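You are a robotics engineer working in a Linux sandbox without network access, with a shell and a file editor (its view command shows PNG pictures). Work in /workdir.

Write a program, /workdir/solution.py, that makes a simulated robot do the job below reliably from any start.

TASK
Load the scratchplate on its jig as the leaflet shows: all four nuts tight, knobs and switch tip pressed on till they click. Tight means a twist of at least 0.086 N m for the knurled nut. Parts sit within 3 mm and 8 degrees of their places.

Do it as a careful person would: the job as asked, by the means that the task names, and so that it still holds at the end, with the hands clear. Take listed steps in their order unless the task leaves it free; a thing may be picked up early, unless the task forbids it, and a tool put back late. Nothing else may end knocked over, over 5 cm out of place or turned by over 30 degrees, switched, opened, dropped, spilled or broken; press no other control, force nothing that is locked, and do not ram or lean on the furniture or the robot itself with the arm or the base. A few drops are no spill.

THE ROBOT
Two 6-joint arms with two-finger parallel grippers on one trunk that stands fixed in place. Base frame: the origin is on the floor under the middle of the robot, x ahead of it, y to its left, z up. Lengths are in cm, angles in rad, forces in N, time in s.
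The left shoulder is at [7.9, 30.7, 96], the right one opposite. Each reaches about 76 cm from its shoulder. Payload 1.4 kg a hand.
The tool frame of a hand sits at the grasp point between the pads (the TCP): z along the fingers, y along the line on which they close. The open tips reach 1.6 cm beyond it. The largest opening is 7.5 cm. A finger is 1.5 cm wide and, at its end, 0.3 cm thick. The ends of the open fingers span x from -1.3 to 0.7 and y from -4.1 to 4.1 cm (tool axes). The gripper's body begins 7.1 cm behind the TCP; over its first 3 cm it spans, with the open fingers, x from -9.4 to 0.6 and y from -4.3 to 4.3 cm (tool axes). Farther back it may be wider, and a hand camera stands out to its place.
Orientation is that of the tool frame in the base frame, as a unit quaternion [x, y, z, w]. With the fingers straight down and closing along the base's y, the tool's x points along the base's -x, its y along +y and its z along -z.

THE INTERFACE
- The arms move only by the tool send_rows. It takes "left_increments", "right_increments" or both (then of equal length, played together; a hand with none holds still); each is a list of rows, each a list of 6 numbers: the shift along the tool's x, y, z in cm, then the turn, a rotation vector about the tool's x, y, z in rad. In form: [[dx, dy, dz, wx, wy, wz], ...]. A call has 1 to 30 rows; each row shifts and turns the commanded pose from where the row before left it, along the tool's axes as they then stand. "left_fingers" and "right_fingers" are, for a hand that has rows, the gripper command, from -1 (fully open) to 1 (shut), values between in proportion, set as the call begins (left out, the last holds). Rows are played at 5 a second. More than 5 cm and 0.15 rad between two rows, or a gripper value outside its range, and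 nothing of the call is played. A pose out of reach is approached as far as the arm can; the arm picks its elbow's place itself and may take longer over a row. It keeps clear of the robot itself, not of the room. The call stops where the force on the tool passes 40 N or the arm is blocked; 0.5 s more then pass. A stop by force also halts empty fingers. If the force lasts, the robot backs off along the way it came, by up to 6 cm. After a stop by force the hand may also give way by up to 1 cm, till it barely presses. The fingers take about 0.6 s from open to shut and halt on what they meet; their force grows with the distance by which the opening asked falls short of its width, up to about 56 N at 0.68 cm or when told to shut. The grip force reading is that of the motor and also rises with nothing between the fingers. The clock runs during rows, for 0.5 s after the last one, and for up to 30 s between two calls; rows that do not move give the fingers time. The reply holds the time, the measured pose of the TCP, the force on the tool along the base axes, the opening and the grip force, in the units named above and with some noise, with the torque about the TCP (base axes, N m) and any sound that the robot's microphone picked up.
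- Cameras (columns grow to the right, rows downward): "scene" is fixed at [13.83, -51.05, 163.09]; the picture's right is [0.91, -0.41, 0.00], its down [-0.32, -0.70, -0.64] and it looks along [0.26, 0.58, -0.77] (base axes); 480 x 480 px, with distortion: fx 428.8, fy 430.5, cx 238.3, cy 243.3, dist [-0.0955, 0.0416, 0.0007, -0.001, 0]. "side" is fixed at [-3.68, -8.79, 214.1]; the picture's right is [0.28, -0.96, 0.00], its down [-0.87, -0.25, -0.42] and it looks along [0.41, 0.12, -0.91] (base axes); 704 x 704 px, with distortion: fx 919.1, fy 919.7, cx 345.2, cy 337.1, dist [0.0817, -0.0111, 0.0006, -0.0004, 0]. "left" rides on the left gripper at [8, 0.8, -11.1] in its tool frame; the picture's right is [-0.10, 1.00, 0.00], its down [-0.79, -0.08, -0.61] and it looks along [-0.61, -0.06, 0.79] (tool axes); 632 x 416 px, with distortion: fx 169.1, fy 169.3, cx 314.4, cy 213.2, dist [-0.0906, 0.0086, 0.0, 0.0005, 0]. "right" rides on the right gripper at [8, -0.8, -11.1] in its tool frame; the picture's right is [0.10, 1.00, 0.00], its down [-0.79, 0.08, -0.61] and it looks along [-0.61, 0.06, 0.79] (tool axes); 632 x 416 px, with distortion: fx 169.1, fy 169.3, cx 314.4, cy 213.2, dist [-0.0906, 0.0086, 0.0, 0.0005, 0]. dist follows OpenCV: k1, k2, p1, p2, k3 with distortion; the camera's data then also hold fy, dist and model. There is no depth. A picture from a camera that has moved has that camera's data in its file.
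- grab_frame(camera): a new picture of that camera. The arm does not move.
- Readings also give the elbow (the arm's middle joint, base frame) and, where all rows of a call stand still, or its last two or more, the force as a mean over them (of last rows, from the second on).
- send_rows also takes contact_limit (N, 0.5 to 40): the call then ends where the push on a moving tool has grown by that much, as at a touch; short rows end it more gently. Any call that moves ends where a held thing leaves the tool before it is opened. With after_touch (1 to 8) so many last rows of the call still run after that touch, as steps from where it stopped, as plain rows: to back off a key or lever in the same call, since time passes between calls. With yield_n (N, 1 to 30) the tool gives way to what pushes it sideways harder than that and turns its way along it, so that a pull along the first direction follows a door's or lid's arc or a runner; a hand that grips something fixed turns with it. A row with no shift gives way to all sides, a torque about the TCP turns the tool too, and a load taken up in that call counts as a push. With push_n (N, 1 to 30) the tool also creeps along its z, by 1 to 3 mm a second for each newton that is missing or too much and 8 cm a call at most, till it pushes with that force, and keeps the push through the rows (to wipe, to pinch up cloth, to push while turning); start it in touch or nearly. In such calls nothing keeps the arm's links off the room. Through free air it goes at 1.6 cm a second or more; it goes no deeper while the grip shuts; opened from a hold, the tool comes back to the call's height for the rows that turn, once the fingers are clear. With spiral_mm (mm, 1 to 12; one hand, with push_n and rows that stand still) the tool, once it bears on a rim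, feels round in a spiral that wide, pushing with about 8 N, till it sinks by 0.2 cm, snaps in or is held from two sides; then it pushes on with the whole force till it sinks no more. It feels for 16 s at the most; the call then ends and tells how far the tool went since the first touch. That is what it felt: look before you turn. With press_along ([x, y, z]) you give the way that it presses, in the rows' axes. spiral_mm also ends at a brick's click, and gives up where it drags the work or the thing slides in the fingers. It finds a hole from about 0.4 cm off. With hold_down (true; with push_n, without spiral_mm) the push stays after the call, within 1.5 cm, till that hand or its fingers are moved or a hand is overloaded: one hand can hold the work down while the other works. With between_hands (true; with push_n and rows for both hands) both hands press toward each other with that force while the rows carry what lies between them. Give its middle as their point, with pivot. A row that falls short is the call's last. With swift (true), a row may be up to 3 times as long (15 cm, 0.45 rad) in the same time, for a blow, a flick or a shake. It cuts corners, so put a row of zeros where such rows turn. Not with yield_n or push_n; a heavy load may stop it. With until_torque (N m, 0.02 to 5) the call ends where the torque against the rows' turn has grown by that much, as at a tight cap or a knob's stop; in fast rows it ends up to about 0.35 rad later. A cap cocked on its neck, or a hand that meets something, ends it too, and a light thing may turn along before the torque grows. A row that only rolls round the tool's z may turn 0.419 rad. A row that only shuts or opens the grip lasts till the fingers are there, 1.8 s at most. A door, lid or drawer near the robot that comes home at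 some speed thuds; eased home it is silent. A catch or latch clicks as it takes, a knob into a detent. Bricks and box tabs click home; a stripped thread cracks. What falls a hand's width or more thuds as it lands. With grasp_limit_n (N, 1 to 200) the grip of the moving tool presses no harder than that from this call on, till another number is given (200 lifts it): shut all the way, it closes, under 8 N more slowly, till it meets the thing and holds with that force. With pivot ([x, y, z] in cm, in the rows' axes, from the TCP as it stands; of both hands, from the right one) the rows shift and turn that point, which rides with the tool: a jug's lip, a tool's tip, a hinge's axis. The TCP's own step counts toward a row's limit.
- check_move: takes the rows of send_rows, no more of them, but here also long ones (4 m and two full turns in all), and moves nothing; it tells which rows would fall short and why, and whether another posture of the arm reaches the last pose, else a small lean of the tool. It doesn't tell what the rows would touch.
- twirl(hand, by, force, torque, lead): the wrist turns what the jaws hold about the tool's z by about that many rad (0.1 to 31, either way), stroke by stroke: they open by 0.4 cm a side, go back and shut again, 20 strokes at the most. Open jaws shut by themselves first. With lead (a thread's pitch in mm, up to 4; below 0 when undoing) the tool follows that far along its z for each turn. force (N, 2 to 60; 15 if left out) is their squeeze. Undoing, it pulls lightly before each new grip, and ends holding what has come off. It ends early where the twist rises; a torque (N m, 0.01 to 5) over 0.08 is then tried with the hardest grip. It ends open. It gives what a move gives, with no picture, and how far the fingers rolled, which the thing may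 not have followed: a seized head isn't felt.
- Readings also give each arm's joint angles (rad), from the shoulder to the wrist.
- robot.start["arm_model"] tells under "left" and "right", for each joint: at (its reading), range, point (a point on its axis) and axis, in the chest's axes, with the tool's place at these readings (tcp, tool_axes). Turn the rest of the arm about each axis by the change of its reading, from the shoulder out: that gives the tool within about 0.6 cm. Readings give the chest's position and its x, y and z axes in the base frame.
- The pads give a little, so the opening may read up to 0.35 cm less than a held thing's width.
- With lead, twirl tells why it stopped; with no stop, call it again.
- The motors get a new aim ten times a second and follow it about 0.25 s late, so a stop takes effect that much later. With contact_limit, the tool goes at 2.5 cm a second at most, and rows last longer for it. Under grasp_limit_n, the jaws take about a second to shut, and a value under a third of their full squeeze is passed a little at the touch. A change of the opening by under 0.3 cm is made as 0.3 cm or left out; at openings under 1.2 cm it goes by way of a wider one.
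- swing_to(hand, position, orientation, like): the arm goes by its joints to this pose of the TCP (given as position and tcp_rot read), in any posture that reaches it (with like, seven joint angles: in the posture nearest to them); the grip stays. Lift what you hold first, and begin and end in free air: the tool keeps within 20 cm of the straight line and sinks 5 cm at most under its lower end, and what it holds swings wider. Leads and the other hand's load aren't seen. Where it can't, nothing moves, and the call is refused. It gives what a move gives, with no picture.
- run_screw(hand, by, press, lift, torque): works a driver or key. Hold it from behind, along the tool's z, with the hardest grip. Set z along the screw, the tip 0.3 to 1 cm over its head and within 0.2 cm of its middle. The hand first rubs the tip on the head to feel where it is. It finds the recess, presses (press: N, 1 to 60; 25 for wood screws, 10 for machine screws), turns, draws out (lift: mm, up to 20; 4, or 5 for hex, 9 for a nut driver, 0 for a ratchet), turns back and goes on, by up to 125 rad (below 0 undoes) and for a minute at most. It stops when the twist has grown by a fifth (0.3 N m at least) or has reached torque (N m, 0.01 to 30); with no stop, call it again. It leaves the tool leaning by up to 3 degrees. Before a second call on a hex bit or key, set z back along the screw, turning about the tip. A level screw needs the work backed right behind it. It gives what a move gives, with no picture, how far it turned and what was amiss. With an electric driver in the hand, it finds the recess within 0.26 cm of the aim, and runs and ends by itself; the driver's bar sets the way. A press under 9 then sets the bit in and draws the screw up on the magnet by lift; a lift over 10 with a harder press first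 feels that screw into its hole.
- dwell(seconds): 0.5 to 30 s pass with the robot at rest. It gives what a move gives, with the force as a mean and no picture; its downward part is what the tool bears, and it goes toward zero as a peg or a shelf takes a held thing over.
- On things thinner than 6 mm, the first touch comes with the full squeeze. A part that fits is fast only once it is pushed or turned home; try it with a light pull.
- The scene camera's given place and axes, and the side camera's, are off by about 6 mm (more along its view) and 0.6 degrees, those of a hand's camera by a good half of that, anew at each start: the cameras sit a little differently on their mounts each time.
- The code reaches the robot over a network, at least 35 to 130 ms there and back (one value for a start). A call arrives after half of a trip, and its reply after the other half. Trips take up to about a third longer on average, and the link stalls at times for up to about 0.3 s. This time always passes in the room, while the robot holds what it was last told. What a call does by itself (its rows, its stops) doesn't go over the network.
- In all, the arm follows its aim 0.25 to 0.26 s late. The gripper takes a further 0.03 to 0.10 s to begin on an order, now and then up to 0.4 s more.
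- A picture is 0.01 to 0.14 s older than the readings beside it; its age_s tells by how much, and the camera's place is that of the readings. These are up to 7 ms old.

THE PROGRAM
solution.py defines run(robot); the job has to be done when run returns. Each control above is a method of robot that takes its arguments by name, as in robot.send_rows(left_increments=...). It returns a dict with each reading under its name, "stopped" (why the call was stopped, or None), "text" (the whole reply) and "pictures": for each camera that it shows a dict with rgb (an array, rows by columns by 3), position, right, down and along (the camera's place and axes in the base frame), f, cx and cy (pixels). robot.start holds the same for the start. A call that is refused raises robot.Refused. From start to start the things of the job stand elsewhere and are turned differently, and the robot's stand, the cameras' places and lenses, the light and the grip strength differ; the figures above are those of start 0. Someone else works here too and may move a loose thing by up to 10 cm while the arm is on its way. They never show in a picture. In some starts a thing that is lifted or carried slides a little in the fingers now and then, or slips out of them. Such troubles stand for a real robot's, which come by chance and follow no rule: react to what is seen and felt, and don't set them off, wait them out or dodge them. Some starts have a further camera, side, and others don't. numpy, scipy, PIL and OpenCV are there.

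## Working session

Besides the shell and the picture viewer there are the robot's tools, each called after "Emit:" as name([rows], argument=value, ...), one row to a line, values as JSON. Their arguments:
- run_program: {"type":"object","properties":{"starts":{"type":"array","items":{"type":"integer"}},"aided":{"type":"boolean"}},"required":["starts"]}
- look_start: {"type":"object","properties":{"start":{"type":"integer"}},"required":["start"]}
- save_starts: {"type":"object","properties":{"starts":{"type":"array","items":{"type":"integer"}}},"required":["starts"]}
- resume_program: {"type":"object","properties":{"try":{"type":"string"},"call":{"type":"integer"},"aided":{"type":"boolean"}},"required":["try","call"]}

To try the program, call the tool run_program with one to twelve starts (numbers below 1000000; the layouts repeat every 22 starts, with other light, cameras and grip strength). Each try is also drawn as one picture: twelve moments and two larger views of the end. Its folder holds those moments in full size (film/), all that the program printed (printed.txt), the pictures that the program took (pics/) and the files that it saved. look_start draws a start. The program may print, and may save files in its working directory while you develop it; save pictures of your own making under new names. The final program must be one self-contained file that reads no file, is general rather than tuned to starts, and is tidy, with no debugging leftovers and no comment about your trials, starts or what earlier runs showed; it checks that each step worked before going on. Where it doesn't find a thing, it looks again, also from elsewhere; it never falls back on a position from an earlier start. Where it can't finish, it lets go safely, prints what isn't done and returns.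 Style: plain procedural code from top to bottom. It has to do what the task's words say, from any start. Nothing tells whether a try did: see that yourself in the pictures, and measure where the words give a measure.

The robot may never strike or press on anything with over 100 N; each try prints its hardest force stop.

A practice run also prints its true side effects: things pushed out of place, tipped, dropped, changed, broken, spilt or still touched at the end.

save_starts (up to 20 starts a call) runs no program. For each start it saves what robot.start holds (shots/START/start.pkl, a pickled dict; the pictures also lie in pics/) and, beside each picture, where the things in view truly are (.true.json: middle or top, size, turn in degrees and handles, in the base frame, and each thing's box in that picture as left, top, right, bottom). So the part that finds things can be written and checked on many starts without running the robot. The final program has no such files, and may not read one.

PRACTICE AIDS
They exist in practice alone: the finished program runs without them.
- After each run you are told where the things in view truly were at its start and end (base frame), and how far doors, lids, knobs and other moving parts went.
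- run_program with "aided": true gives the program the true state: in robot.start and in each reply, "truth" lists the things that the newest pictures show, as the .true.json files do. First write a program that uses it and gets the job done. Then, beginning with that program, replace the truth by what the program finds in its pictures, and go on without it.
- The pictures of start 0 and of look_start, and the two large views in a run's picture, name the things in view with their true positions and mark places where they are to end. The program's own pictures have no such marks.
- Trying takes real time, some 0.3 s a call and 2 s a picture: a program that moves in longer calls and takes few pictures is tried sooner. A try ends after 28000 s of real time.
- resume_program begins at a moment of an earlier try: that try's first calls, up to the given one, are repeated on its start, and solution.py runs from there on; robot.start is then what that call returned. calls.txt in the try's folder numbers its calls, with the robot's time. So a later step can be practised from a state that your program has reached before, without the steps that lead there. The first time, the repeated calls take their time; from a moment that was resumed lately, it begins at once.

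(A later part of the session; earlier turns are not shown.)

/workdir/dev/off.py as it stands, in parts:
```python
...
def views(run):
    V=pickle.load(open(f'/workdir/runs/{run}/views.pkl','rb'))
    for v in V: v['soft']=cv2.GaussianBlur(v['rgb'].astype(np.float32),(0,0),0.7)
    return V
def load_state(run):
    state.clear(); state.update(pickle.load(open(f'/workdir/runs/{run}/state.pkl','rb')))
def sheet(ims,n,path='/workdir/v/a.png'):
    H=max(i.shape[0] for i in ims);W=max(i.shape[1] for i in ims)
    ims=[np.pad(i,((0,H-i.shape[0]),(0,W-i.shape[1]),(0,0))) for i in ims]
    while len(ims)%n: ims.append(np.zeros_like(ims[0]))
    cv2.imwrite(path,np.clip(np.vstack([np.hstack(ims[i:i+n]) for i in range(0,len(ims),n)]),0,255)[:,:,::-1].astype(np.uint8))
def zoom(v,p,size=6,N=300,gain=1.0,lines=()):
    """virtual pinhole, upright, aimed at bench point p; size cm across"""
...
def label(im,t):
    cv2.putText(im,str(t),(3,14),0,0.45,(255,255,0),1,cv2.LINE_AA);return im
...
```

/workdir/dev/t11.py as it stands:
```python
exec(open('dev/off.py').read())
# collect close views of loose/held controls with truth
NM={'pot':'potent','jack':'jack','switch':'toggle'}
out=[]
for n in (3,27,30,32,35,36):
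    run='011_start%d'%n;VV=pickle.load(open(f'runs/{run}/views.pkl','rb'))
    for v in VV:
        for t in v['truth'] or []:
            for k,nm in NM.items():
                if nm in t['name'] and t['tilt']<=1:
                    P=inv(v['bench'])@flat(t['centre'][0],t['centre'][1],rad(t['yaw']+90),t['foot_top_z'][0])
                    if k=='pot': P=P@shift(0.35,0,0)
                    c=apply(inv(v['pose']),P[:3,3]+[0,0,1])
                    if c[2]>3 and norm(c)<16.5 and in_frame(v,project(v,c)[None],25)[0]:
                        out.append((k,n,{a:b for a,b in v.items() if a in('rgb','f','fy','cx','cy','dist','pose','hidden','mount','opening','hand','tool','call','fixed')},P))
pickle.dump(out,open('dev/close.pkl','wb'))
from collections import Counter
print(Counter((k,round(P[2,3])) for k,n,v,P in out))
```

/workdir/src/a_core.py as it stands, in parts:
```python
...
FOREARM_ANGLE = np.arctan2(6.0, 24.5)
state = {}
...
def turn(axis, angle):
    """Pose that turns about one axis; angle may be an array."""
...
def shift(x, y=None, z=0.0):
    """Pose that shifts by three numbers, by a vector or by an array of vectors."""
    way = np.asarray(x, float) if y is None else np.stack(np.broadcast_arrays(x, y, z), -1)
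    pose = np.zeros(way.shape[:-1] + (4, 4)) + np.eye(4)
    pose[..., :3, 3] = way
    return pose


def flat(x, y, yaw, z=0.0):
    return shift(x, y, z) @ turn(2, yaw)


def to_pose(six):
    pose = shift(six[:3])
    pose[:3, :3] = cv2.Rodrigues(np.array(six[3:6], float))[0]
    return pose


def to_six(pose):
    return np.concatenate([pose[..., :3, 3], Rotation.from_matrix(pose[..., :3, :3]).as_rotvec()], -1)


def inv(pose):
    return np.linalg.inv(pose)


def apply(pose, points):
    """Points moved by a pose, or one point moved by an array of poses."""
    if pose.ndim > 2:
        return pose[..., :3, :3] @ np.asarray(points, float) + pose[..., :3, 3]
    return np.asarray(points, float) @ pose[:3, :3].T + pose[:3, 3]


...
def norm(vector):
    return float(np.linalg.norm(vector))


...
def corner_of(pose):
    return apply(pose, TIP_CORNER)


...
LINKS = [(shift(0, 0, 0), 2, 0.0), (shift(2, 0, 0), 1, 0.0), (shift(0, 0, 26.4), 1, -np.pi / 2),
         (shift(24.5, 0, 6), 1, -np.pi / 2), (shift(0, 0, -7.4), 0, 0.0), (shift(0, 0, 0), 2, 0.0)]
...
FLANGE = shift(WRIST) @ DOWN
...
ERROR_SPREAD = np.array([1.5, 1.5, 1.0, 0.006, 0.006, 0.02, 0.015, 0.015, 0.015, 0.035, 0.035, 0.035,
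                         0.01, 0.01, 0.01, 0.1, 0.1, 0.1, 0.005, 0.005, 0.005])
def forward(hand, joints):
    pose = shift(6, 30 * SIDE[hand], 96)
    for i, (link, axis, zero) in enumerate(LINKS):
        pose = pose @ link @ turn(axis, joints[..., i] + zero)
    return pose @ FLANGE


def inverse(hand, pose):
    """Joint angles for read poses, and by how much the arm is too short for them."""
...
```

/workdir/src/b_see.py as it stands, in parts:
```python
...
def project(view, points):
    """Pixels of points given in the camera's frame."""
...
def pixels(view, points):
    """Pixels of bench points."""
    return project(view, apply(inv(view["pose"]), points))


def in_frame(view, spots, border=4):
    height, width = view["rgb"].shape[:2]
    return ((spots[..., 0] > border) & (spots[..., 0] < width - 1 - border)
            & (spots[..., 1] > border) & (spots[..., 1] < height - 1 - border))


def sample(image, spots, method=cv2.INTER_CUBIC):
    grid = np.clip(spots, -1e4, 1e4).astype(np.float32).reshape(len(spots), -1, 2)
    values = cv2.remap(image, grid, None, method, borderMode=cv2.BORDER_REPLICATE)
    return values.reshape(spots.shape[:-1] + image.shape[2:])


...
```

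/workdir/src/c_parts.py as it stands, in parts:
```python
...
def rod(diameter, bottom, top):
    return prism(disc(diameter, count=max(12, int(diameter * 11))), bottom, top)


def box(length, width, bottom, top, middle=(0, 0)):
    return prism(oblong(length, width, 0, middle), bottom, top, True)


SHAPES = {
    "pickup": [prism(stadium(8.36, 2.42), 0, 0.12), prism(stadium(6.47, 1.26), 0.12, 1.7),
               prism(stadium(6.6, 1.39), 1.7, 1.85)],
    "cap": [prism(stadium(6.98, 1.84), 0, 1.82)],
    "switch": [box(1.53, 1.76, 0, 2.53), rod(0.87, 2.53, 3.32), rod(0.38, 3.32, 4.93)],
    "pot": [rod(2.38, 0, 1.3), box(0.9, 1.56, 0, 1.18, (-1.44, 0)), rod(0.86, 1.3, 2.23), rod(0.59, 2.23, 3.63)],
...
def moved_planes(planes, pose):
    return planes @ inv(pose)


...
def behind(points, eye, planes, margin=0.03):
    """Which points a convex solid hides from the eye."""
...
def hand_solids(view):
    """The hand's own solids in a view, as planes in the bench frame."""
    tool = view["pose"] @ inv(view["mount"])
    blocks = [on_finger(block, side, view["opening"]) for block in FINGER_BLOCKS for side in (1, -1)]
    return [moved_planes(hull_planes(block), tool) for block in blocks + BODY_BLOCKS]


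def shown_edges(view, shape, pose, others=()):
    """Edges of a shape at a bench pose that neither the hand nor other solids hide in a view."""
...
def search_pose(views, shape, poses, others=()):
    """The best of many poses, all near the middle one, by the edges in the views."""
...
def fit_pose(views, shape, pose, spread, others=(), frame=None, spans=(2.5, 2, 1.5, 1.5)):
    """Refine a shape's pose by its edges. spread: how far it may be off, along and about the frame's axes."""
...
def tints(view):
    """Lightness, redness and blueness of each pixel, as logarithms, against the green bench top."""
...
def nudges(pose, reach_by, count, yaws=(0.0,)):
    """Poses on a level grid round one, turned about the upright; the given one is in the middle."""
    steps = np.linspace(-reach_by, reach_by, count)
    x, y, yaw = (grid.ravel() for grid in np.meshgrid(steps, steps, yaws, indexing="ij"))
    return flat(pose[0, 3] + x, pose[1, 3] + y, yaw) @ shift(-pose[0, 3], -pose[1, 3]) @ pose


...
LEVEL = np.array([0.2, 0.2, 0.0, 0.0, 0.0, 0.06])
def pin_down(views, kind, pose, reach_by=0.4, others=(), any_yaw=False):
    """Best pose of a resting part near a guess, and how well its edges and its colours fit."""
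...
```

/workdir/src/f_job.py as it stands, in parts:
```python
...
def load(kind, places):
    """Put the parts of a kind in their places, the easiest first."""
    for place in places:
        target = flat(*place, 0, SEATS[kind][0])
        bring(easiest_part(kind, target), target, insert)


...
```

View /workdir/v/a.png

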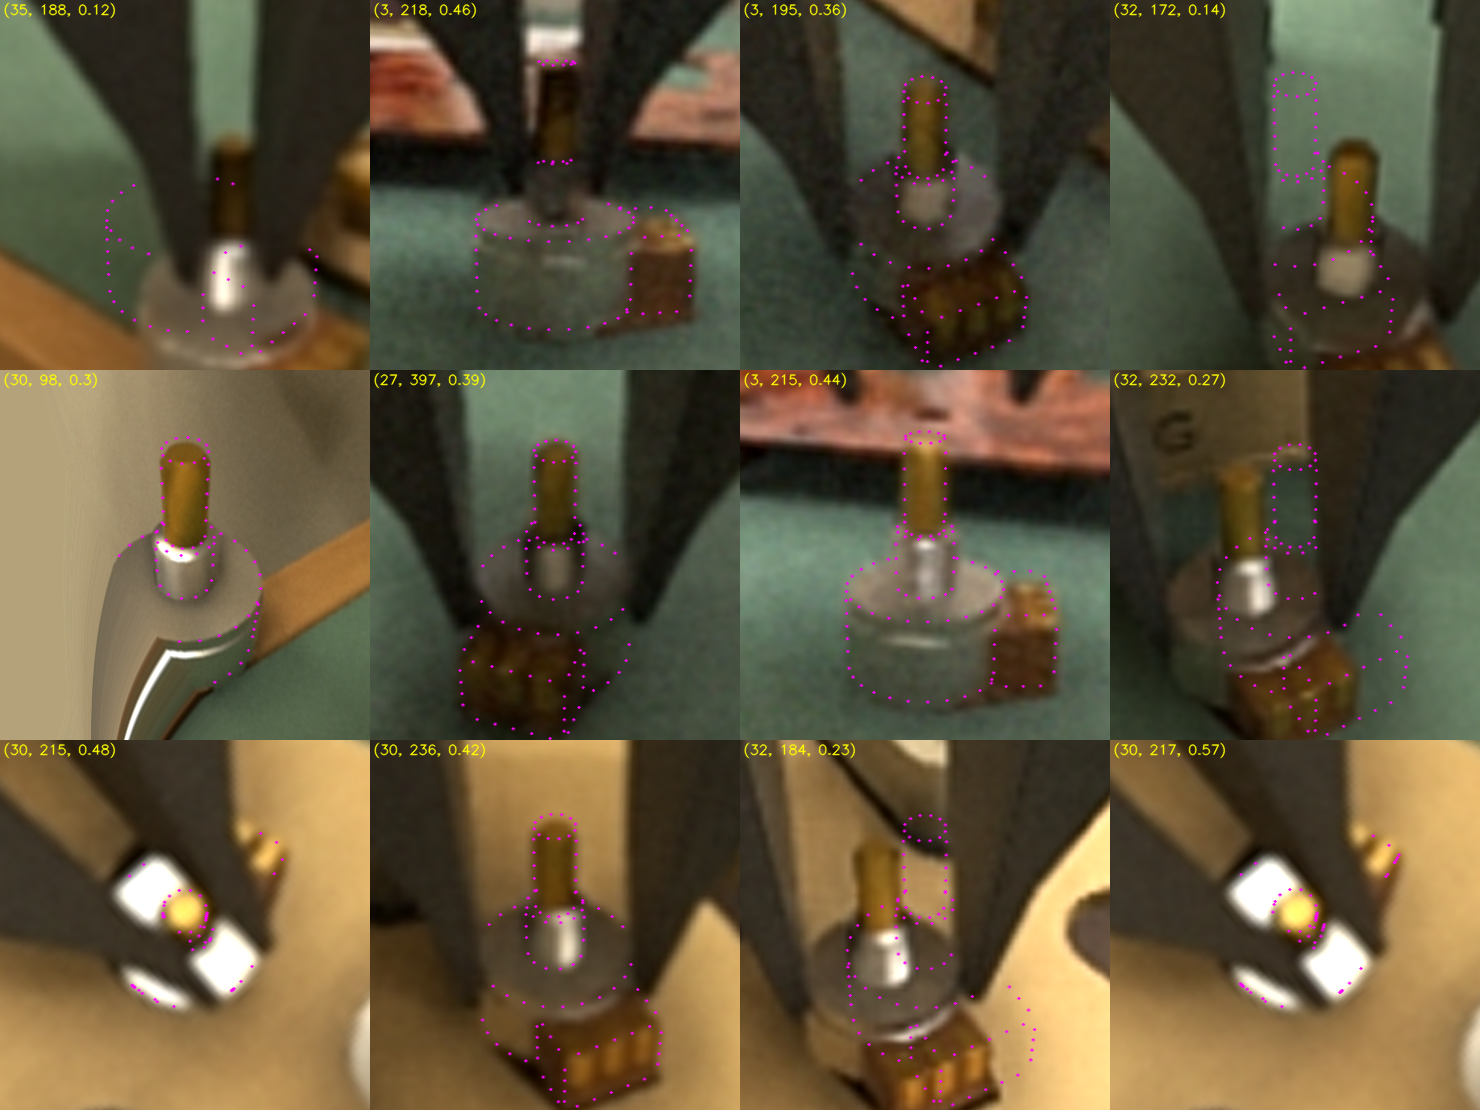

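```bash
cd /workdir; python3 - <<'E'
s=open('dev/t11.py').read()
s=s.replace("    for v in VV:\n","    nn=[t['centre'] for v in VV[:14] for t in v['truth'] or [] if 'nut' in t['name']];B=shift(nn[0][0]+20.65,max(c[1] for c in nn)+19.38,74)\n    for v in VV:\n").replace("inv(v['bench'])","inv(B)").replace('0.35,0,0','0.38,0,0')
open('dev/t11.py','w').write(s)
E
python3 dev/t11.py; cat > dev/t13.py <<'E'
exec(open('dev/off.py').read())
C=pickle.load(open('dev/close.pkl','rb'))
if os.path.exists('dev/shape_try.py'): exec(open('dev/shape_try.py').read())
rng=np.random.default_rng(0)
for kind in sys.argv[1:]:
  for name,sel in (('table',lambda P:P[2,3]<0.3),('hover',lambda P:2.55<P[2,3]<4.5)):
    R=[]
    for k,n,v,P in C:
        if k!=kind or not sel(P): continue
        v['soft']=cv2.GaussianBlur(v['rgb'].astype(np.float32),(0,0),0.7)
        if len(shown_edges(v,SHAPES[kind],P))<40: continue
        G=P@flat(*rng.uniform(-.2,.2,2),rng.uniform(-.1,.1))
        Q,e,c=pin_down([v],kind,G,0.5)
        d=to_six(inv(P)@Q);R.append([*(Q-P)[:2,3],np.degrees(d[5]),e,c])
    R=np.array(R);print(kind,name,len(R),'med',np.median(R,0),'mad',1.48*np.median(abs(R-np.median(R,0)),0),'yaw',np.sort(R[:,2]).round(0))
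E
python3 dev/t13.py pot jack switch
```

```text
Counter({('pot', 2): 134, ('switch', 0): 42, ('pot', 3): 36, ('pot', 0): 28, ('jack', 1): 28, ('switch', 1): 27, ('jack', 0): 16, ('pot', 4): 13, ('jack', 3): 11, ('switch', 3): 8, ('jack', 4): 7, ('switch', 4): 5, ('pot', 1): 2})
pot table 27 med [ 0.105 -0.086 -0.969  0.366  0.43 ] mad [0.172 0.121 3.027 0.07  0.116] yaw [-5. -4. -4. -4. -3. -3. -3. -3. -2. -2. -2. -2. -1. -1. -1. -0.  0.  0.  0.  1.  1.  2.  2.  3.  3.  6. 13.]
pot hover 49 med [ 0.075 -0.053 -0.156  0.346  0.35 ] mad [0.094 0.073 2.962 0.06  0.103] yaw [-8. -8. -8. -8. -6. -6. -6. -6. -6. -4. -4. -4. -3. -3. -2. -2. -1. -1. -1. -0. -0. -0. -0. -0. -0.  0.  0.  0.  0.  0.  1.  1.  1.  1.  1.  1.  1.  2.  2.  2.  2.  3.  3.  3.  4.  4.  8. 12. 13.]
jack table 16 med [ 0.081 -0.078 -0.821  0.458  0.533] mad [0.156 0.11  0.929 0.173 0.231] yaw [-4. -2. -2. -2. -1. -1. -1. -1. -1. -1. -1. -0. -0.  2.  2.  3.]
jack hover 18 med [ 0.056 -0.001 -0.862  0.478  0.261] mad [0.055 0.049 1.38  0.153 0.18 ] yaw [-3. -3. -3. -2. -2. -2. -1. -1. -1. -1. -1. -1. -0. -0. -0.  0.  1.  3.]
switch table 42 med [ 0.085  0.003 -1.192  0.404  0.615] mad [0.075 0.076 2.708 0.085 0.144] yaw [-8. -7. -6. -6. -5. -4. -4. -4. -3. -3. -3. -2. -2. -2. -2. -2. -2. -2. -2. -2. -1. -1. -1. -1. -0. -0. -0.  0.  0.  1.  1.  1.  1.  1.  1.  1.  2.  3.  3.  4.  4.  5.]
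switch hover 13 med [ 0.121 -0.039  0.666  0.363  0.352] mad [0.044 0.081 2.168 0.022 0.102] yaw [-10.  -6.  -4.  -1.  -1.  -0.   1.   1.   1.   1.   1.   2.   3.]
```

```bash
cd /workdir; cat > dev/shape_try.py <<'E'
import os
H=float(os.environ.get('H',1.08));CL=float(os.environ.get('CL',1.0))
SHAPES['pot']=[rod(2.38, 0, 1.3), box(0.9, 1.56, 0, H, (-1.44, 0)), rod(0.86, 1.3, 2.23), rod(0.59, 2.23, 3.63)]
LUG_POINTS=np.array([(x,y,z) for x in np.linspace(-1.85,-1.25,4) for y in np.linspace(-0.75,0.75,11) for z in np.linspace(0.08,1.0,5)])
def lug_yaw(views,pose,span=0.5):
    yaws=np.linspace(-span,span,51);total=np.zeros(len(yaws));count=np.zeros(len(yaws))+20
    points=np.array([apply(pose@turn(2,yaw),LUG_POINTS) for yaw in yaws])
    for view in views:
        t=tints(view);brown=np.clip((t[...,1]-t[...,2]-0.55)/(CL-0.55),0,1).astype(np.float32)
        spots=pixels(view,points);shown=in_frame(view,spots)
        for planes in hand_solids(view)+[moved_planes(SHAPES['pot'][0]['planes'],pose)]:
            shown&=~behind(points.reshape(-1,3),view['pose'][:3,3],planes).reshape(shown.shape)
        total+=((sample(brown,spots,cv2.INTER_LINEAR)-0.5)*shown).sum(1);count+=shown.sum(1)
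    score=total/count
    w=np.clip(score-0.8*score.max(),0,None)
    return (yaws@w/w.sum() if score.max()>0.1 else 0.0),score.max()
_pd=pin_down
def pin_down(views,kind,pose,*a,**k):
    Q,e,c=_pd(views,kind,pose,*a,**k)
    if kind=='pot':
        y,c=lug_yaw(views,Q);Q=Q@turn(2,y)
    return Q,e,c
E
for cl in 0.9 1.1 1.3; do CL=$cl python3 dev/t13.py pot; done
```

```text
pot table 27 med [ 0.125 -0.103 -2.199  0.378  0.312] mad [0.171 0.126 4.385 0.086 0.159] yaw [-15. -13. -13. -11. -11.  -6.  -6.  -5.  -5.  -4.  -3.  -3.  -3.  -2.  -2.  -1.  -0.   0.   0.   1.   1.   3.   4.   6.   6.   8.   9.]
pot hover 49 med [ 0.116 -0.063 -4.837  0.346  0.436] mad [0.126 0.088 3.499 0.062 0.012] yaw [-17. -17. -16. -16. -16. -15. -15. -15.  -9.  -9.  -8.  -8.  -7.  -7.  -7.  -7.  -6.  -6.  -6.  -6.  -6.  -5.  -5.  -5.  -5.  -5.  -4.  -4.  -4.  -4.  -4.  -4.  -3.  -3.  -3.  -3.  -3.  -3.  -2.
  -2.  -2.  -1.  -1.  -0.  -0.  -0.   4.   8.  12.]
pot table 27 med [ 0.125 -0.103 -1.159  0.378  0.163] mad [0.171 0.126 5.239 0.086 0.257] yaw [-14. -14. -13. -12.  -7.  -6.  -5.  -5.  -4.  -4.  -3.  -3.  -2.  -1.  -1.  -1.  -0.   0.   1.   1.   1.   3.   4.   6.   7.   8.   9.]
pot hover 49 med [ 0.116 -0.063 -3.4    0.346  0.413] mad [0.126 0.088 2.806 0.062 0.016] yaw [-19. -18. -18. -18. -17. -17. -16. -16. -10.  -8.  -6.  -5.  -4.  -4.  -4.  -4.  -4.  -4.  -4.  -4.  -4.  -4.  -4.  -3.  -3.  -3.  -3.  -3.  -3.  -3.  -3.  -2.  -2.  -2.  -2.  -2.  -1.  -1.  -1.
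  -1.  -1.  -1.  -0.   1.   2.   4.   8.  12.  13.]
pot table 27 med [ 0.125 -0.103 -0.701  0.378  0.025] mad [0.171 0.126 3.782 0.086 0.176] yaw [-9. -5. -5. -5. -4. -4. -4. -3. -3. -3. -2. -1. -1. -1. -1. -0.  0.  0.  1.  1.  1.  2.  3.  4.  6.  8.  9.]
pot hover 49 med [ 0.116 -0.063 -2.688  0.346  0.312] mad [0.126 0.088 4.105 0.062 0.056] yaw [-20. -19. -18. -18. -18. -18. -18. -17. -12. -11.  -8.  -8.  -7.  -7.  -6.  -6.  -5.  -4.  -3.  -3.  -3.  -3.  -3.  -3.  -3.  -2.  -2.  -2.  -2.  -2.  -2.  -1.  -1.  -1.  -1.  -1.  -0.  -0.  -0.
  -0.   0.   0.   0.   2.   3.   4.   8.  12.  13.]
```

```bash
cd /workdir; rm dev/shape_try.py; cat > dev/t14.py <<'E'
exec(open('dev/off.py').read())
C=pickle.load(open('dev/close.pkl','rb'));ims=[]
for kind,pt,N in (('pot',(-1.5,0,0.6),8),('switch',(0,0,2.5),4)):
  R=[]
  for k,n,v,P in C:
    if k==kind:
        p=apply(P,pt);c=apply(inv(v['pose']),p);s=project(v,c)[None]
        if in_frame(v,s,30)[0] and not sample(v['hidden'],s,cv2.INTER_NEAREST)[0] and (P[2,3]<0.3 or P[2,3]>2.55 or kind=='pot') and (kind!='pot' or apply(inv(P),v['pose'][:3,3])[0]<1): R.append((norm(c),n,v,P,p))
  R.sort(key=lambda r:r[0]);seen=[]
  for d,n,v,P,p in R:
    if any(n==m and norm(v['pose'][:3,3]-q)<2 for m,q in seen): continue
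    seen.append((n,v['pose'][:3,3]))
    ims.append(label(zoom(v,p,3.5 if kind=='pot' else 6,350,1.3),(n,v['call'],round(d,1))))
    if len(seen)==N: break
sheet(ims,4)
E
python3 dev/t14.py
```

```text
(no output)
```

View /workdir/v/a.png

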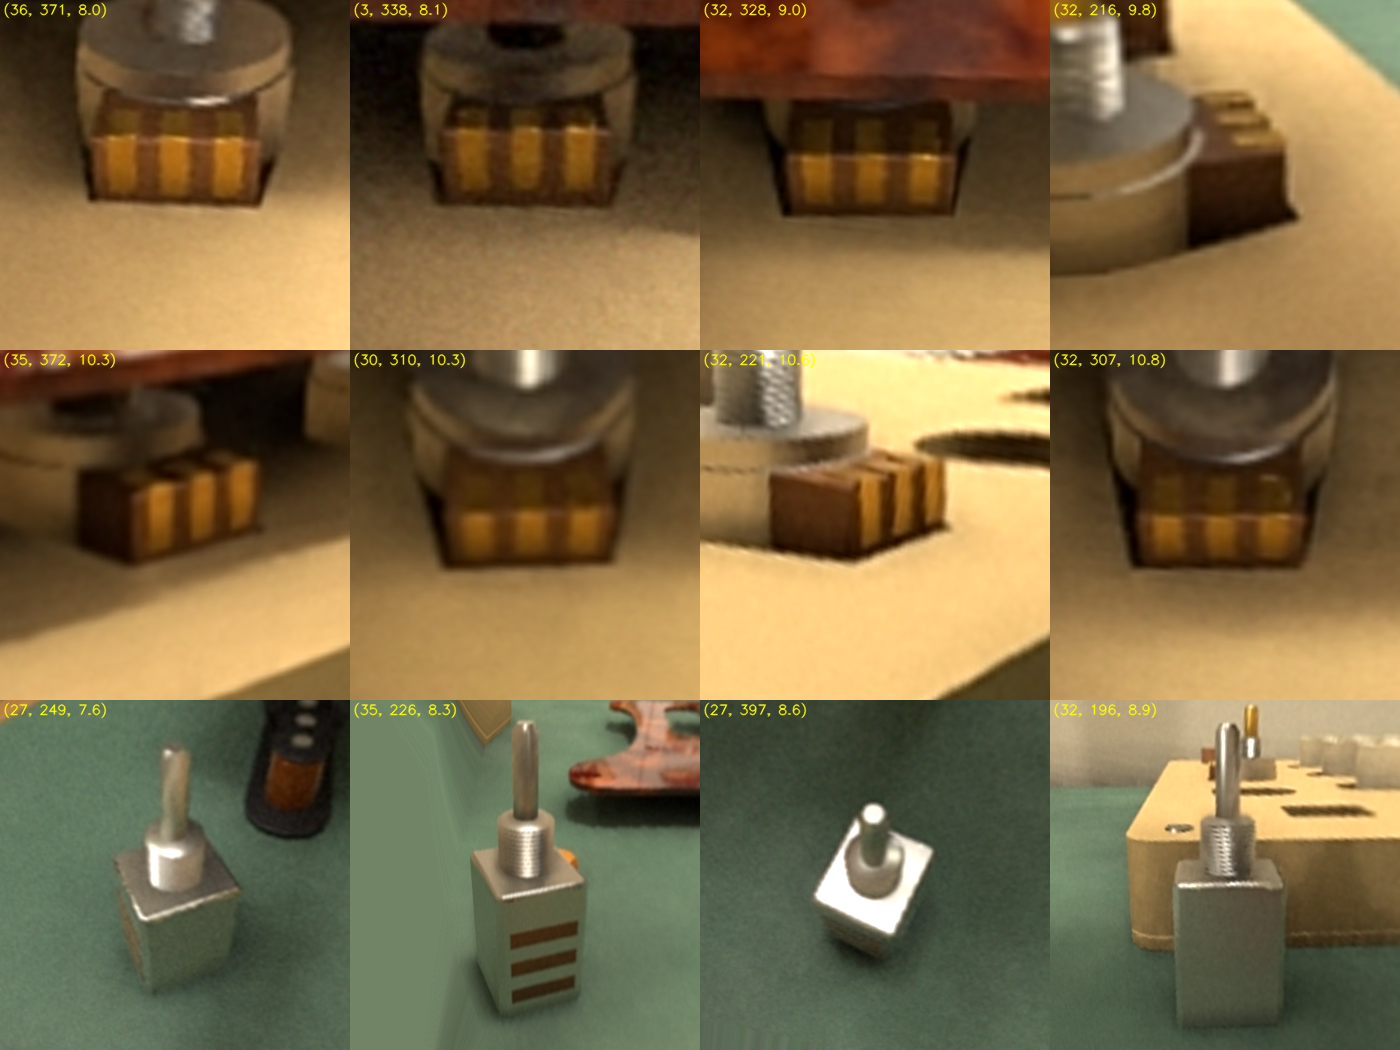

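```bash
cd /workdir; cat > dev/shape_try.py <<'E'
import os
H=float(os.environ.get('H',1.08));ST=int(os.environ.get('ST',1));W=float(os.environ.get('W',1.56));E=float(os.environ.get('E',1.89))
SHAPES['pot']=[rod(2.38, 0, 1.3), box(0.9, W, 0, H, (-E+0.45, 0)), rod(0.86, 1.3, 2.23), rod(0.59, 2.23, 3.63)]
if ST:
    for y in (-0.5,0,0.5): SHAPES['pot'].append(box(0.38,0.26,0.25,H+0.01,(-E+0.18,y)))
E
cat > dev/t15.py <<'E'
exec(open('dev/off.py').read())
C=pickle.load(open('dev/close.pkl','rb'))
exec(open('dev/shape_try.py').read())
rng=np.random.default_rng(0);kind='pot'
for name,sel in (('table',lambda P:P[2,3]<0.3),('hover',lambda P:2.55<P[2,3]<4.5)):
    R=[]
    for k,n,v,P in C:
        if k!=kind or not sel(P): continue
        v['soft']=cv2.GaussianBlur(v['rgb'].astype(np.float32),(0,0),0.7)
        if len(shown_edges(v,SHAPES[kind][1:2],P,[moved_planes(SHAPES[kind][0]['planes'],P)]))<20: continue
        G=P@flat(*rng.uniform(-.2,.2,2),rng.uniform(-.1,.1))
        Q,e=search_pose([v],SHAPES[kind],nudges(G,0.5,11))
        Q,e=max((search_pose([v],SHAPES[kind],nudges(Q@turn(2,y),0.12,5)) for y in np.arange(-.3,.31,.04)),key=lambda f:f[1])
        Q,c=fit_pose([v],SHAPES[kind],Q,LEVEL,(),shift(Q[:3,3]),(1.5,1.5))
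        d=to_six(inv(P)@Q);R.append([*(Q-P)[:2,3],np.degrees(d[5]),e,c])
    R=np.array(R);print(name,len(R),'med',np.median(R,0),'mad',1.48*np.median(abs(R-np.median(R,0)),0),'yaw',np.sort(R[:,2]).round(0)[[0,1,2,3,-4,-3,-2,-1]])
E
for o in "ST=0 H=1.18" "ST=0 H=1.05" "ST=1 H=1.05" "ST=1 H=1.1" "ST=1 H=1.0" "ST=1 H=1.05 W=1.6"; do echo $o; env $o python3 dev/t15.py; done; grep -h -A1 'pick switch\|pick jack' runs/011*/out.txt | grep width | awk '{print $(NF-2),$(NF-1),$NF}' | sort -k2 | tr '\n' ';'
```

```text
ST=0 H=1.18
table 16 med [ 0.095 -0.072 -2.404  0.355  0.419] mad [0.238 0.069 1.894 0.03  0.046] yaw [-12. -10.  -8.  -4.  -1.  -1.  -1.   1.]
hover 41 med [ 0.092 -0.05  -0.277  0.354  0.42 ] mad [0.092 0.117 1.532 0.05  0.086] yaw [-19. -12. -10.  -9.   3.   3.   4.   4.]
ST=0 H=1.05
table 16 med [ 0.133 -0.063 -1.883  0.363  0.417] mad [0.251 0.073 2.097 0.048 0.055] yaw [-10.  -7.  -5.  -4.  -1.  -0.   0.   1.]
hover 41 med [ 0.144 -0.08  -0.077  0.351  0.424] mad [0.122 0.093 1.54  0.055 0.088] yaw [-18.  -9.  -7.  -6.   3.   3.   3.   5.]
ST=1 H=1.05
table 16 med [ 0.135 -0.105 -1.368  0.348  0.407] mad [0.282 0.124 1.489 0.053 0.037] yaw [-9. -5. -4. -4. -0. -0. -0.  1.]
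hover 41 med [ 0.162 -0.089  0.072  0.351  0.474] mad [0.092 0.084 1.543 0.031 0.057] yaw [-18.  -6.  -6.  -5.   2.   2.   2.   3.]
ST=1 H=1.1
table 16 med [ 0.102 -0.106 -1.429  0.346  0.406] mad [0.252 0.121 1.332 0.051 0.048] yaw [-10.  -7.  -4.  -4.  -1.  -0.   0.   1.]
hover 41 med [ 0.145 -0.083  0.093  0.354  0.466] mad [0.083 0.085 1.463 0.037 0.059] yaw [-17.  -6.  -6.  -5.   2.   2.   3.   3.]
ST=1 H=1.0
table 16 med [ 0.125 -0.095 -1.299  0.346  0.406] mad [0.268 0.109 1.681 0.044 0.044] yaw [-9. -4. -4. -3. -0. -0.  0.  1.]
hover 41 med [ 0.186 -0.104  0.315  0.351  0.458] mad [0.108 0.1   1.444 0.042 0.066] yaw [-17.  -5.  -4.  -4.   2.   2.   3.   3.]
ST=1 H=1.05 W=1.6
table 16 med [ 0.132 -0.105 -1.44   0.349  0.402] mad [0.273 0.109 1.398 0.054 0.052] yaw [-9. -5. -4. -3. -1. -0. -0.  1.]
hover 41 med [ 0.163 -0.087  0.1    0.349  0.487] mad [0.085 0.081 1.572 0.038 0.065] yaw [-18.  -6.  -6.  -5.   1.   2.   2.   3.]
0.78 0.87 40.9;0.0 0.91 11.5;0.0 0.91 26.7;0.0 0.91 29.6;0.0 0.91 32.1;0.0 0.91 32.2;0.0 0.91 32.6;0.0 0.91 33.1;1.51 1.53 27.7;1.71 1.76 27.2;1.7 1.76 28.2;1.7 1.76 28.6;1.83 1.85 26.2;1.79 1.85 27.1;1.81 1.85 27.3;1.79 1.85 28.6;1.79 1.85 28.7;1.8 1.85 30.8;2.3 2.35 27.3;2.32 2.35 27.8;
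```

```bash
cd /workdir; grep -h 'pick nut\|  held\|  lag\|align' runs/014_start35/out.txt | head -16 | cut -c1-200; cat > dev/t16.py <<'E'
exec(open('dev/off.py').read())
import re
ims=[]
run='014_start35';V={v['call']:v for v in views(run)};load_state(run)
print([t for t in V[min(V)]['truth'] if 'nut' in t['name']][:1])
L=open(f'runs/{run}/out.txt').read().split('\n')
for l in L:
    if ' pick nut' in l and len(ims)<12:
        c=int(l[1:].split()[0]);ks=[k for k in sorted(V) if k>=c][:4]
        for k in ks:
            v=V[k];ims.append(label(zoom(v,corner_of(v['tool'])+[0.3,0,-0.8 if k==c else 0],6,350,1.3),k))
sheet(ims,4)
E
python3 dev/t16.py; grep -h 'plate\|down\|laid' runs/011_start3[0256]/out.txt | cut -c1-190
```

```text
[384 698s] pick nut left [ 0.   0.4 -0. ] fit 0.438 0.517 [-0.356 -0.059  0.    -0.    -0.    -0.   ] (55, 58)
[386 703s]   lag [-0.02  -0.002 -0.088 -0.003  0.003  0.01 ] width 1.5 1.52 29.2
[387 703s]   held 0.324 [-0.069 -0.001  0.111 -0.002  0.003  0.008] (55, 65)
[393 715s]   align [-0.132  0.029 -0.093  0.     0.005 -0.002] (97, 97)
[405 734s] pick nut left [-1.571  0.4   -0.   ] fit 0.327 0.507 [-0.006  0.272 -0.    -0.     0.     0.   ] (0, 0)
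[407 738s]   lag [ 0.021  0.028 -0.02  -0.004  0.001 -0.   ] width 0.0 1.52 17.5
[413 747s] pick nut left [-1.571  0.4   -0.   ] fit 0.34 0.507 [-0.039  0.054  0.    -0.     0.    -0.   ] (0, 0)
[415 752s]   lag [-0.008  0.042 -0.091 -0.001  0.001 -0.001] width 0.0 1.52 11.2
[421 761s] pick nut left [-1.571  0.4   -0.   ] fit 0.318 0.494 [ 0.047 -0.035 -0.    -0.     0.     0.   ] (0, 0)
[423 766s]   lag [ 0.109  0.098 -0.02   0.    -0.001 -0.001] width 0.0 1.52 11.1
[429 775s] pick nut left [-1.571  0.4   -0.   ] fit 0.342 0.69 [-0.103 -0.027 -0.     0.    -0.    -0.   ] (0, 0)
[431 780s]   lag [-0.026 -0.041 -0.06   0.003  0.002 -0.   ] width 0.0 1.52 11.7
[437 789s] pick nut left [-1.309  0.4   -0.   ] fit 0.318 0.496 [-0.275 -0.739 -0.    -0.    -0.     0.   ] (0, 0)
[439 792s] pick nut left [-1.047  0.4   -0.   ] fit 0.342 0.342 [ 0.092 -0.773 -0.    -0.    -0.    -0.   ] (0, 0)
[442 798s] pick nut left [-1.833  0.6    0.   ] fit 0.483 0.223 [ 0.099  0.143  0.    -0.    -0.    -0.   ] (0, 0)
[444 802s]   lag [-0.078  0.077 -0.124  0.005  0.004 -0.006] width 1.44 1.52 28.4
[{'name': 'knurled nut', 'centre': [44.1, 3.6, 75.5], 'size': [1.6, 1.5, 0.4], 'yaw': -90.0, 'tilt': 0, 'foot_top_z': [75.3, 75.7]}]
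[288 540s] plan plate left True -0.36
[292 549s] pick plate left [-0.125  0.6   -0.   ] fit 0.737 0.694 [-0.021  0.122  0.     0.    -0.    -0.004] (53, 59)
[298 561s]   plate 0.627 [-0.045 -0.015  2.03  -0.001 -0.006  0.007] (72, 72) ('T', [0.0, 0.2], -90.0, 0, [6.5, 6.8])
[302 568s]   plate 0.63 [-0.043 -0.035  1.769  0.004 -0.002  0.002] (69, 70) ('T', [0.0, 0.2], -90.0, 0, [6.2, 6.6])
[306 575s]   plate 0.603 [ 0.084  0.163  1.728  0.001 -0.    -0.001] (70, 71) ('T', [0.1, 0.4], -90.0, 0, [6.1, 6.5])
[310 582s]   plate 0.131 [ 0.738 -0.144  0.442  0.013 -0.057 -0.006] (75, 76) ('T', [0.5, 0.3], -90.0, 11, [3.4, 6.8])
[314 589s]   plate 0.125 [ 0.907 -0.071  0.433  0.012 -0.074 -0.003] (77, 78) ('T', [0.5, 0.4], -90.0, 11, [3.4, 6.8])
[319 599s]   down [ 1.29   0.004  0.342 -0.019 -0.064 -0.025] [-3.6, 0.0, 13.3] ('T', [0.7, 0.4], -89.0, 11, [3.3, 6.8])
[328 610s]   laid [[ 1.     0.001 -0.016 -0.068]
[297 562s] plan plate left True -0.472
[301 571s] pick plate left [ 0.   0.7 -0. ] fit 0.688 0.571 [-0.087  0.218  0.     0.    -0.    -0.004] (61, 68)
[307 583s]   plate 0.671 [ 0.046 -0.019  2.1   -0.004 -0.001 -0.   ] (63, 63) ('T', [0.1, 0.2], -90.0, 0, [6.5, 6.9])
[311 590s]   plate 0.668 [ 0.063  0.036  1.826 -0.    -0.003  0.001] (61, 62) ('T', [0.1, 0.3], -90.0, 0, [6.2, 6.5])
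[315 597s]   plate 0.654 [-0.014  0.006  1.582 -0.001  0.    -0.   ] (63, 63) ('T', [0.0, 0.3], -90.0, 0, [6.0, 6.3])
[319 604s]   plate 0.607 [ 0.065  0.007  0.146  0.003 -0.001  0.001] (62, 63) ('T', [0.1, 0.3], -90.0, 0, [4.6, 4.9])
[323 611s]   plate 0.639 [-0.083 -0.04   0.208  0.     0.003 -0.003] (60, 63) ('T', [-0.1, 0.2], -90.0, 0, [4.6, 5.0])
[328 621s]   down [ 0.271 -0.053  0.104 -0.001 -0.015 -0.003] [-1.4, -0.2, 1.6] ('T', [0.3, 0.2], -90.0, 1, [4.5, 4.9])
[337 632s]   laid [[ 1.    -0.005 -0.006 -0.183]
[323 586s] plan plate right False -2.456
[328 599s] pick plate right [ 0.037  0.8   -0.   ] fit 0.615 0.477 [ 0.098 -0.237 -0.    -0.    -0.     0.007] (60, 74)
[339 618s] plan plate left True -1.453
[344 632s] pick plate left [-0.15  0.9   0.  ] fit 0.613 0.335 [-0.022  0.448  0.    -0.    -0.     0.006] (39, 63)
[351 646s]   plate 0.655 [-0.107 -0.148  2.088  0.002  0.002 -0.004] (133, 144) ('T', [-0.1, 0.1], -90.0, 0, [6.5, 6.9])
[355 652s]   plate 0.666 [-0.044  0.043  1.678  0.001  0.004 -0.001] (116, 129) ('T', [0.0, 0.3], -90.0, 1, [6.1, 6.5])
[359 659s]   plate 0.692 [ 0.014 -0.025  1.643  0.003 -0.    -0.001] (119, 130) ('T', [0.0, 0.2], -90.0, 0, [6.0, 6.5])
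[363 666s]   plate 0.619 [ 0.066  0.014  0.152  0.    -0.003 -0.002] (61, 63) ('T', [0.0, 0.2], -90.0, 0, [4.6, 4.9])
[367 673s]   plate 0.601 [-0.045  0.028  0.25   0.003  0.    -0.001] (59, 70) ('T', [-0.1, 0.3], -90.0, 0, [4.6, 5.1])
[372 682s]   down [ 0.087 -0.074  0.004 -0.001 -0.002  0.003] [-1.0, 0.0, -0.1] ('T', [0.0, 0.2], -89.0, 0, [4.4, 4.8])
[381 692s]   laid [[ 1.     0.007 -0.003 -0.115]
[339 620s] plan plate left True -0.56
[343 629s] pick plate left [-0.03  0.85 -0.  ] fit 0.638 0.366 [-0.011 -0.009  0.    -0.    -0.    -0.004] (52, 65)
[350 643s]   plate 0.443 [ 0.457  0.124  2.106 -0.008 -0.043  0.003] (109, 118) ('T', [0.0, 0.4], -89.0, 3, [6.0, 7.3])
[354 650s]   plate 0.427 [ 0.103 -0.005  1.856 -0.    -0.006  0.002] (96, 107) ('T', [-0.3, 0.2], -89.0, 1, [6.2, 6.6])
[358 657s]   plate 0.411 [-0.063 -0.085  1.682 -0.003  0.003 -0.007] (77, 101) ('T', [-0.5, 0.1], -90.0, 0, [6.1, 6.4])
[362 664s]   plate 0.165 [-0.037 -0.105  0.696 -0.01   0.024  0.009] (66, 67) ('T', [0.0, 0.1], -89.0, 12, [3.4, 7.1])
[366 671s]   plate 0.234 [-0.18  -0.201  0.757 -0.004 -0.019 -0.024] (63, 66) ('T', [0.2, 0.2], -90.0, 12, [3.4, 7.2])
[371 680s]   down [-0.059 -0.045  0.571  0.006 -0.002  0.003] [-1.6, -0.3, 6.1] ('T', [0.7, 0.3], -88.0, 10, [3.2, 6.9])
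[380 692s]   laid [[ 1.     0.006 -0.028 -0.09 ]
```

View /workdir/v/a.png

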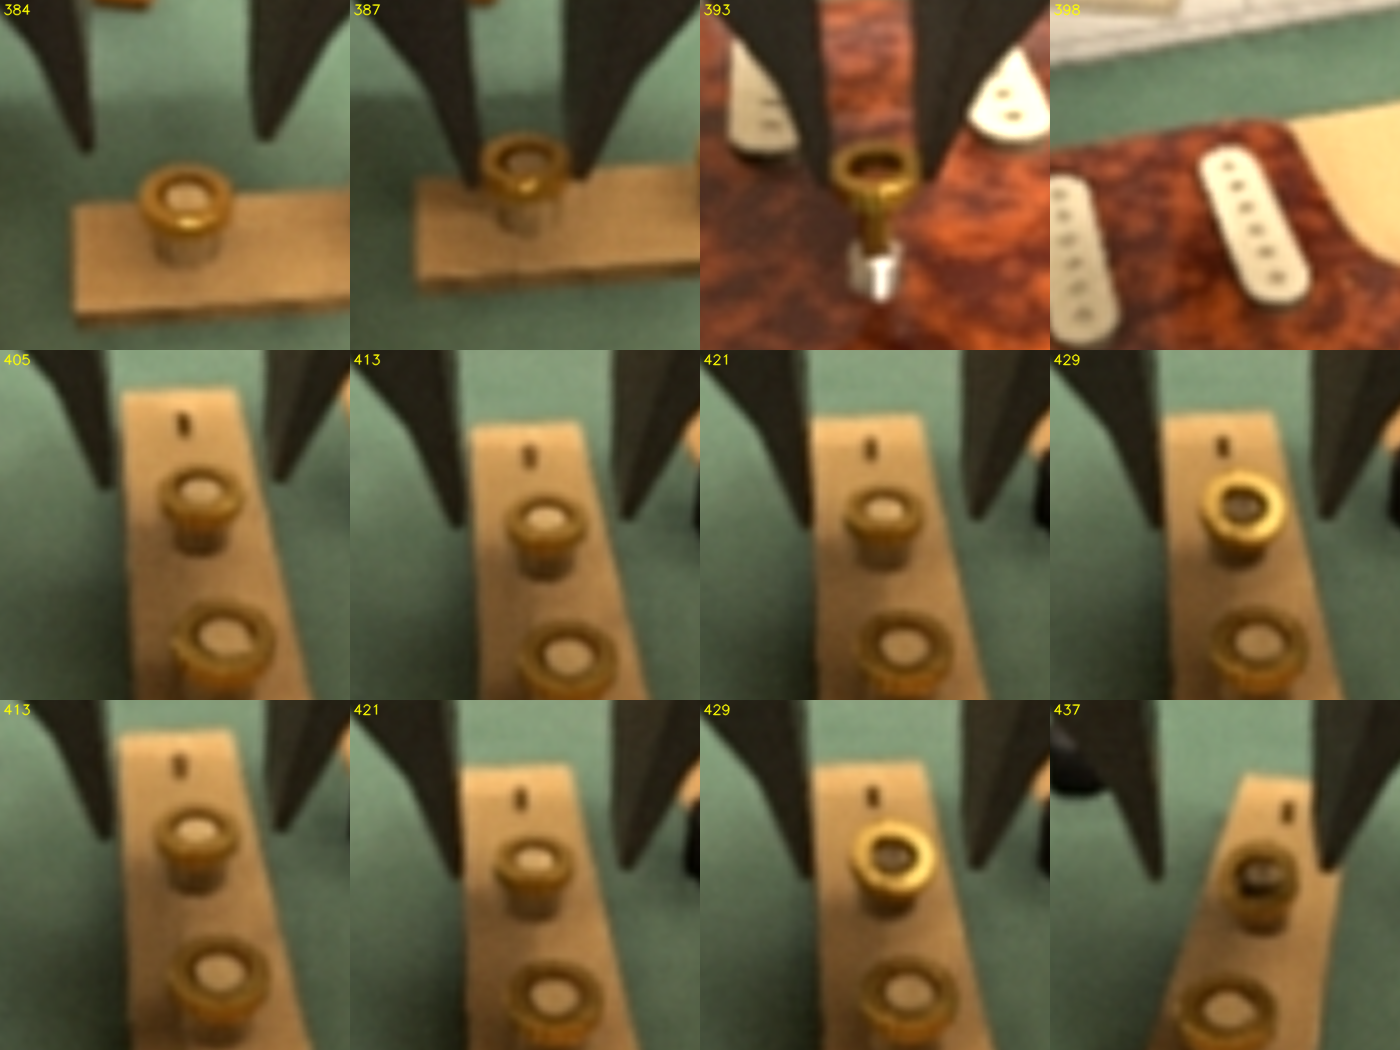

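```bash
cd /workdir; cat > dev/k3.py <<'E'
exec(open('dev/off.py').read())
from scipy.optimize import least_squares
DATA=[]
for n in (3,27,30,32,35,36):
    load_state('011_start%d'%n);a=state['left']
    R,Cm,W=(np.array(c) for c in zip(*a['sights']))
    DATA.append((n,R,Cm,W,inverse('left',R)[0],a['mount'],state['bench'].copy(),a['errors'].copy()))
def frames(q):
    pose=shift(6,30,96);out=[]
    for i,(link,axis,zero) in enumerate(LINKS):
        pose=pose@link@turn(axis,q[...,i]+zero);out.append(pose)
    return out
def loads(q):
    F=frames(q);T=F[-1]@FLANGE
    masses=[(1,apply(F[1],(0,0,13)),1.3),(2,apply(F[2],(12,0,5)),1.0),(3,apply(F[3],(0,0,-5)),0.45),(4,apply(F[4],(-2,0,0)),0.4),(5,apply(T,(-3.5,0,-10)),0.7)]
    tau=np.zeros(q.shape)
    for j,(l,ax,_) in enumerate(LINKS):
        for k,p,m in masses:
            if k>=j: tau[:,j]+=(np.cross(p-F[j][:,:3,3],[0,0,-9.81*m/100])*F[j][:,:3,ax]).sum(1)
    return tau
def model(name,q,R,x,bench,tau):
    e=x[:21];y=x[21:]
    pit=np.cumsum(q[:,1:4],-1);hl=np.sin(pit[:,2]);fl=np.sin(pit[:,1]-FOREARM_ANGLE)+.35*hl
    b=q+e[6:12]
    if 'T' in name: b[:,1:4]+=e[12:15]*tau[:,1:4]/[5,3,1];b[:,4:6]+=y[:2]*tau[:,4:6]
    else: b[:,1:4]+=e[12:15]*np.stack([np.sin(pit[:,0])+.6*fl,fl,hl],-1)
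    if 'B' in name: b[:,3:6]+=y[2:5]*np.tanh(tau[:,3:6]/0.05)
    if 'S' in name: b+=y[5:11]*(q-[0,.6,1.5,.8,0,0])
    if 'H' in name: b+=y[11:17]*np.sin(q)+y[17:23]*np.cos(q)
    return inv(bench@to_pose(e[:6]))@R@inv(forward('left',q))@forward('left',b)@to_pose(e[15:21])
SP=np.r_[ERROR_SPREAD,[.01]*2,[.005]*3,[.01]*6,[.01]*12]
if __name__=='__main__':
  for name in ('','T','TB','TS','TH','TBSH'):
    out=[];chi=[];X=[]
    for n,R,Cm,W,q,mount,bench,e0 in DATA:
        tau=loads(q)
        def res(x,I):
            return np.einsum('nij,nj->ni',W[I],to_six(inv(Cm[I])@model(name,q[I],R[I],x,bench,tau[I])@mount))
        def fit(I): return least_squares(lambda x:np.r_[res(x,I).ravel(),x/SP],np.r_[e0,np.zeros(23)],loss='soft_l1',f_scale=2,max_nfev=8).x
        x=fit(np.arange(len(q)));X.append(x)
        chi.append(np.sqrt(np.mean(res(x,np.arange(len(q)))**2)))
        d=corner_of(model(name,q,R,x,bench,tau))-corner_of(Cm@inv(mount));out.append(d)
    d=np.vstack(out);print(name,np.round(chi,2),'rms',np.sqrt((d**2).mean(0)),'p95',np.percentile(abs(d),95,0))
    if name in('TB','TS'): print(np.array(X)[:,12:15].round(3).tolist(),np.array(X)[:,21:32].round(3))
E
python3 dev/k3.py
```

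```text
 [0.79 0.99 0.76 0.78 0.78 0.78] rms [0.043 0.067 0.05 ] p95 [0.102 0.129 0.097]
T [0.8  1.61 0.73 0.92 1.73 0.77] rms [0.065 0.071 0.11 ] p95 [0.131 0.137 0.21 ]
TB [0.78 1.62 0.72 0.86 1.77 0.95] rms [0.066 0.071 0.114] p95 [0.131 0.136 0.21 ]
[[0.005, 0.004, 0.005], [0.005, 0.002, 0.005], [0.004, 0.001, 0.005], [0.005, 0.002, 0.005], [0.005, 0.002, 0.004], [0.005, -0.001, 0.002]] [[ 0.     0.     0.002  0.002  0.     0.     0.     0.     0.     0.     0.   ]
 [ 0.    -0.     0.     0.001 -0.     0.     0.     0.     0.     0.     0.   ]
 [ 0.002  0.     0.001  0.002  0.001  0.     0.     0.     0.     0.     0.   ]
 [ 0.     0.     0.001  0.002  0.     0.     0.     0.     0.     0.     0.   ]
 [ 0.    -0.    -0.     0.    -0.     0.     0.     0.     0.     0.     0.   ]
 [ 0.001  0.     0.001  0.001  0.     0.     0.     0.     0.     0.     0.   ]]
TS [0.81 1.66 0.75 1.01 1.78 0.8 ] rms [0.068 0.071 0.116] p95 [0.135 0.134 0.215]
[[0.005, 0.004, 0.006], [0.005, 0.002, 0.005], [0.004, 0.002, 0.008], [0.005, 0.002, 0.007], [0.005, 0.002, 0.004], [0.006, -0.0, 0.004]] [[ 0.001  0.    -0.    -0.     0.    -0.001  0.    -0.001  0.    -0.002 -0.001]
 [ 0.    -0.     0.     0.     0.     0.     0.    -0.     0.    -0.     0.   ]
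 [ 0.     0.     0.    -0.     0.     0.    -0.    -0.     0.001 -0.001 -0.   ]
 [ 0.     0.     0.    -0.     0.    -0.    -0.     0.     0.    -0.     0.   ]
 [ 0.    -0.     0.    -0.     0.    -0.    -0.001  0.     0.    -0.     0.   ]
 [ 0.001  0.     0.     0.    -0.    -0.     0.    -0.001 -0.    -0.002 -0.001]]
TH [0.95 1.56 0.85 0.9  2.16 1.  ] rms [0.076 0.072 0.125] p95 [0.143 0.139 0.246]
TBSH [0.98 1.56 0.83 0.88 2.08 0.98] rms [0.074 0.071 0.125] p95 [0.138 0.14  0.247]
```

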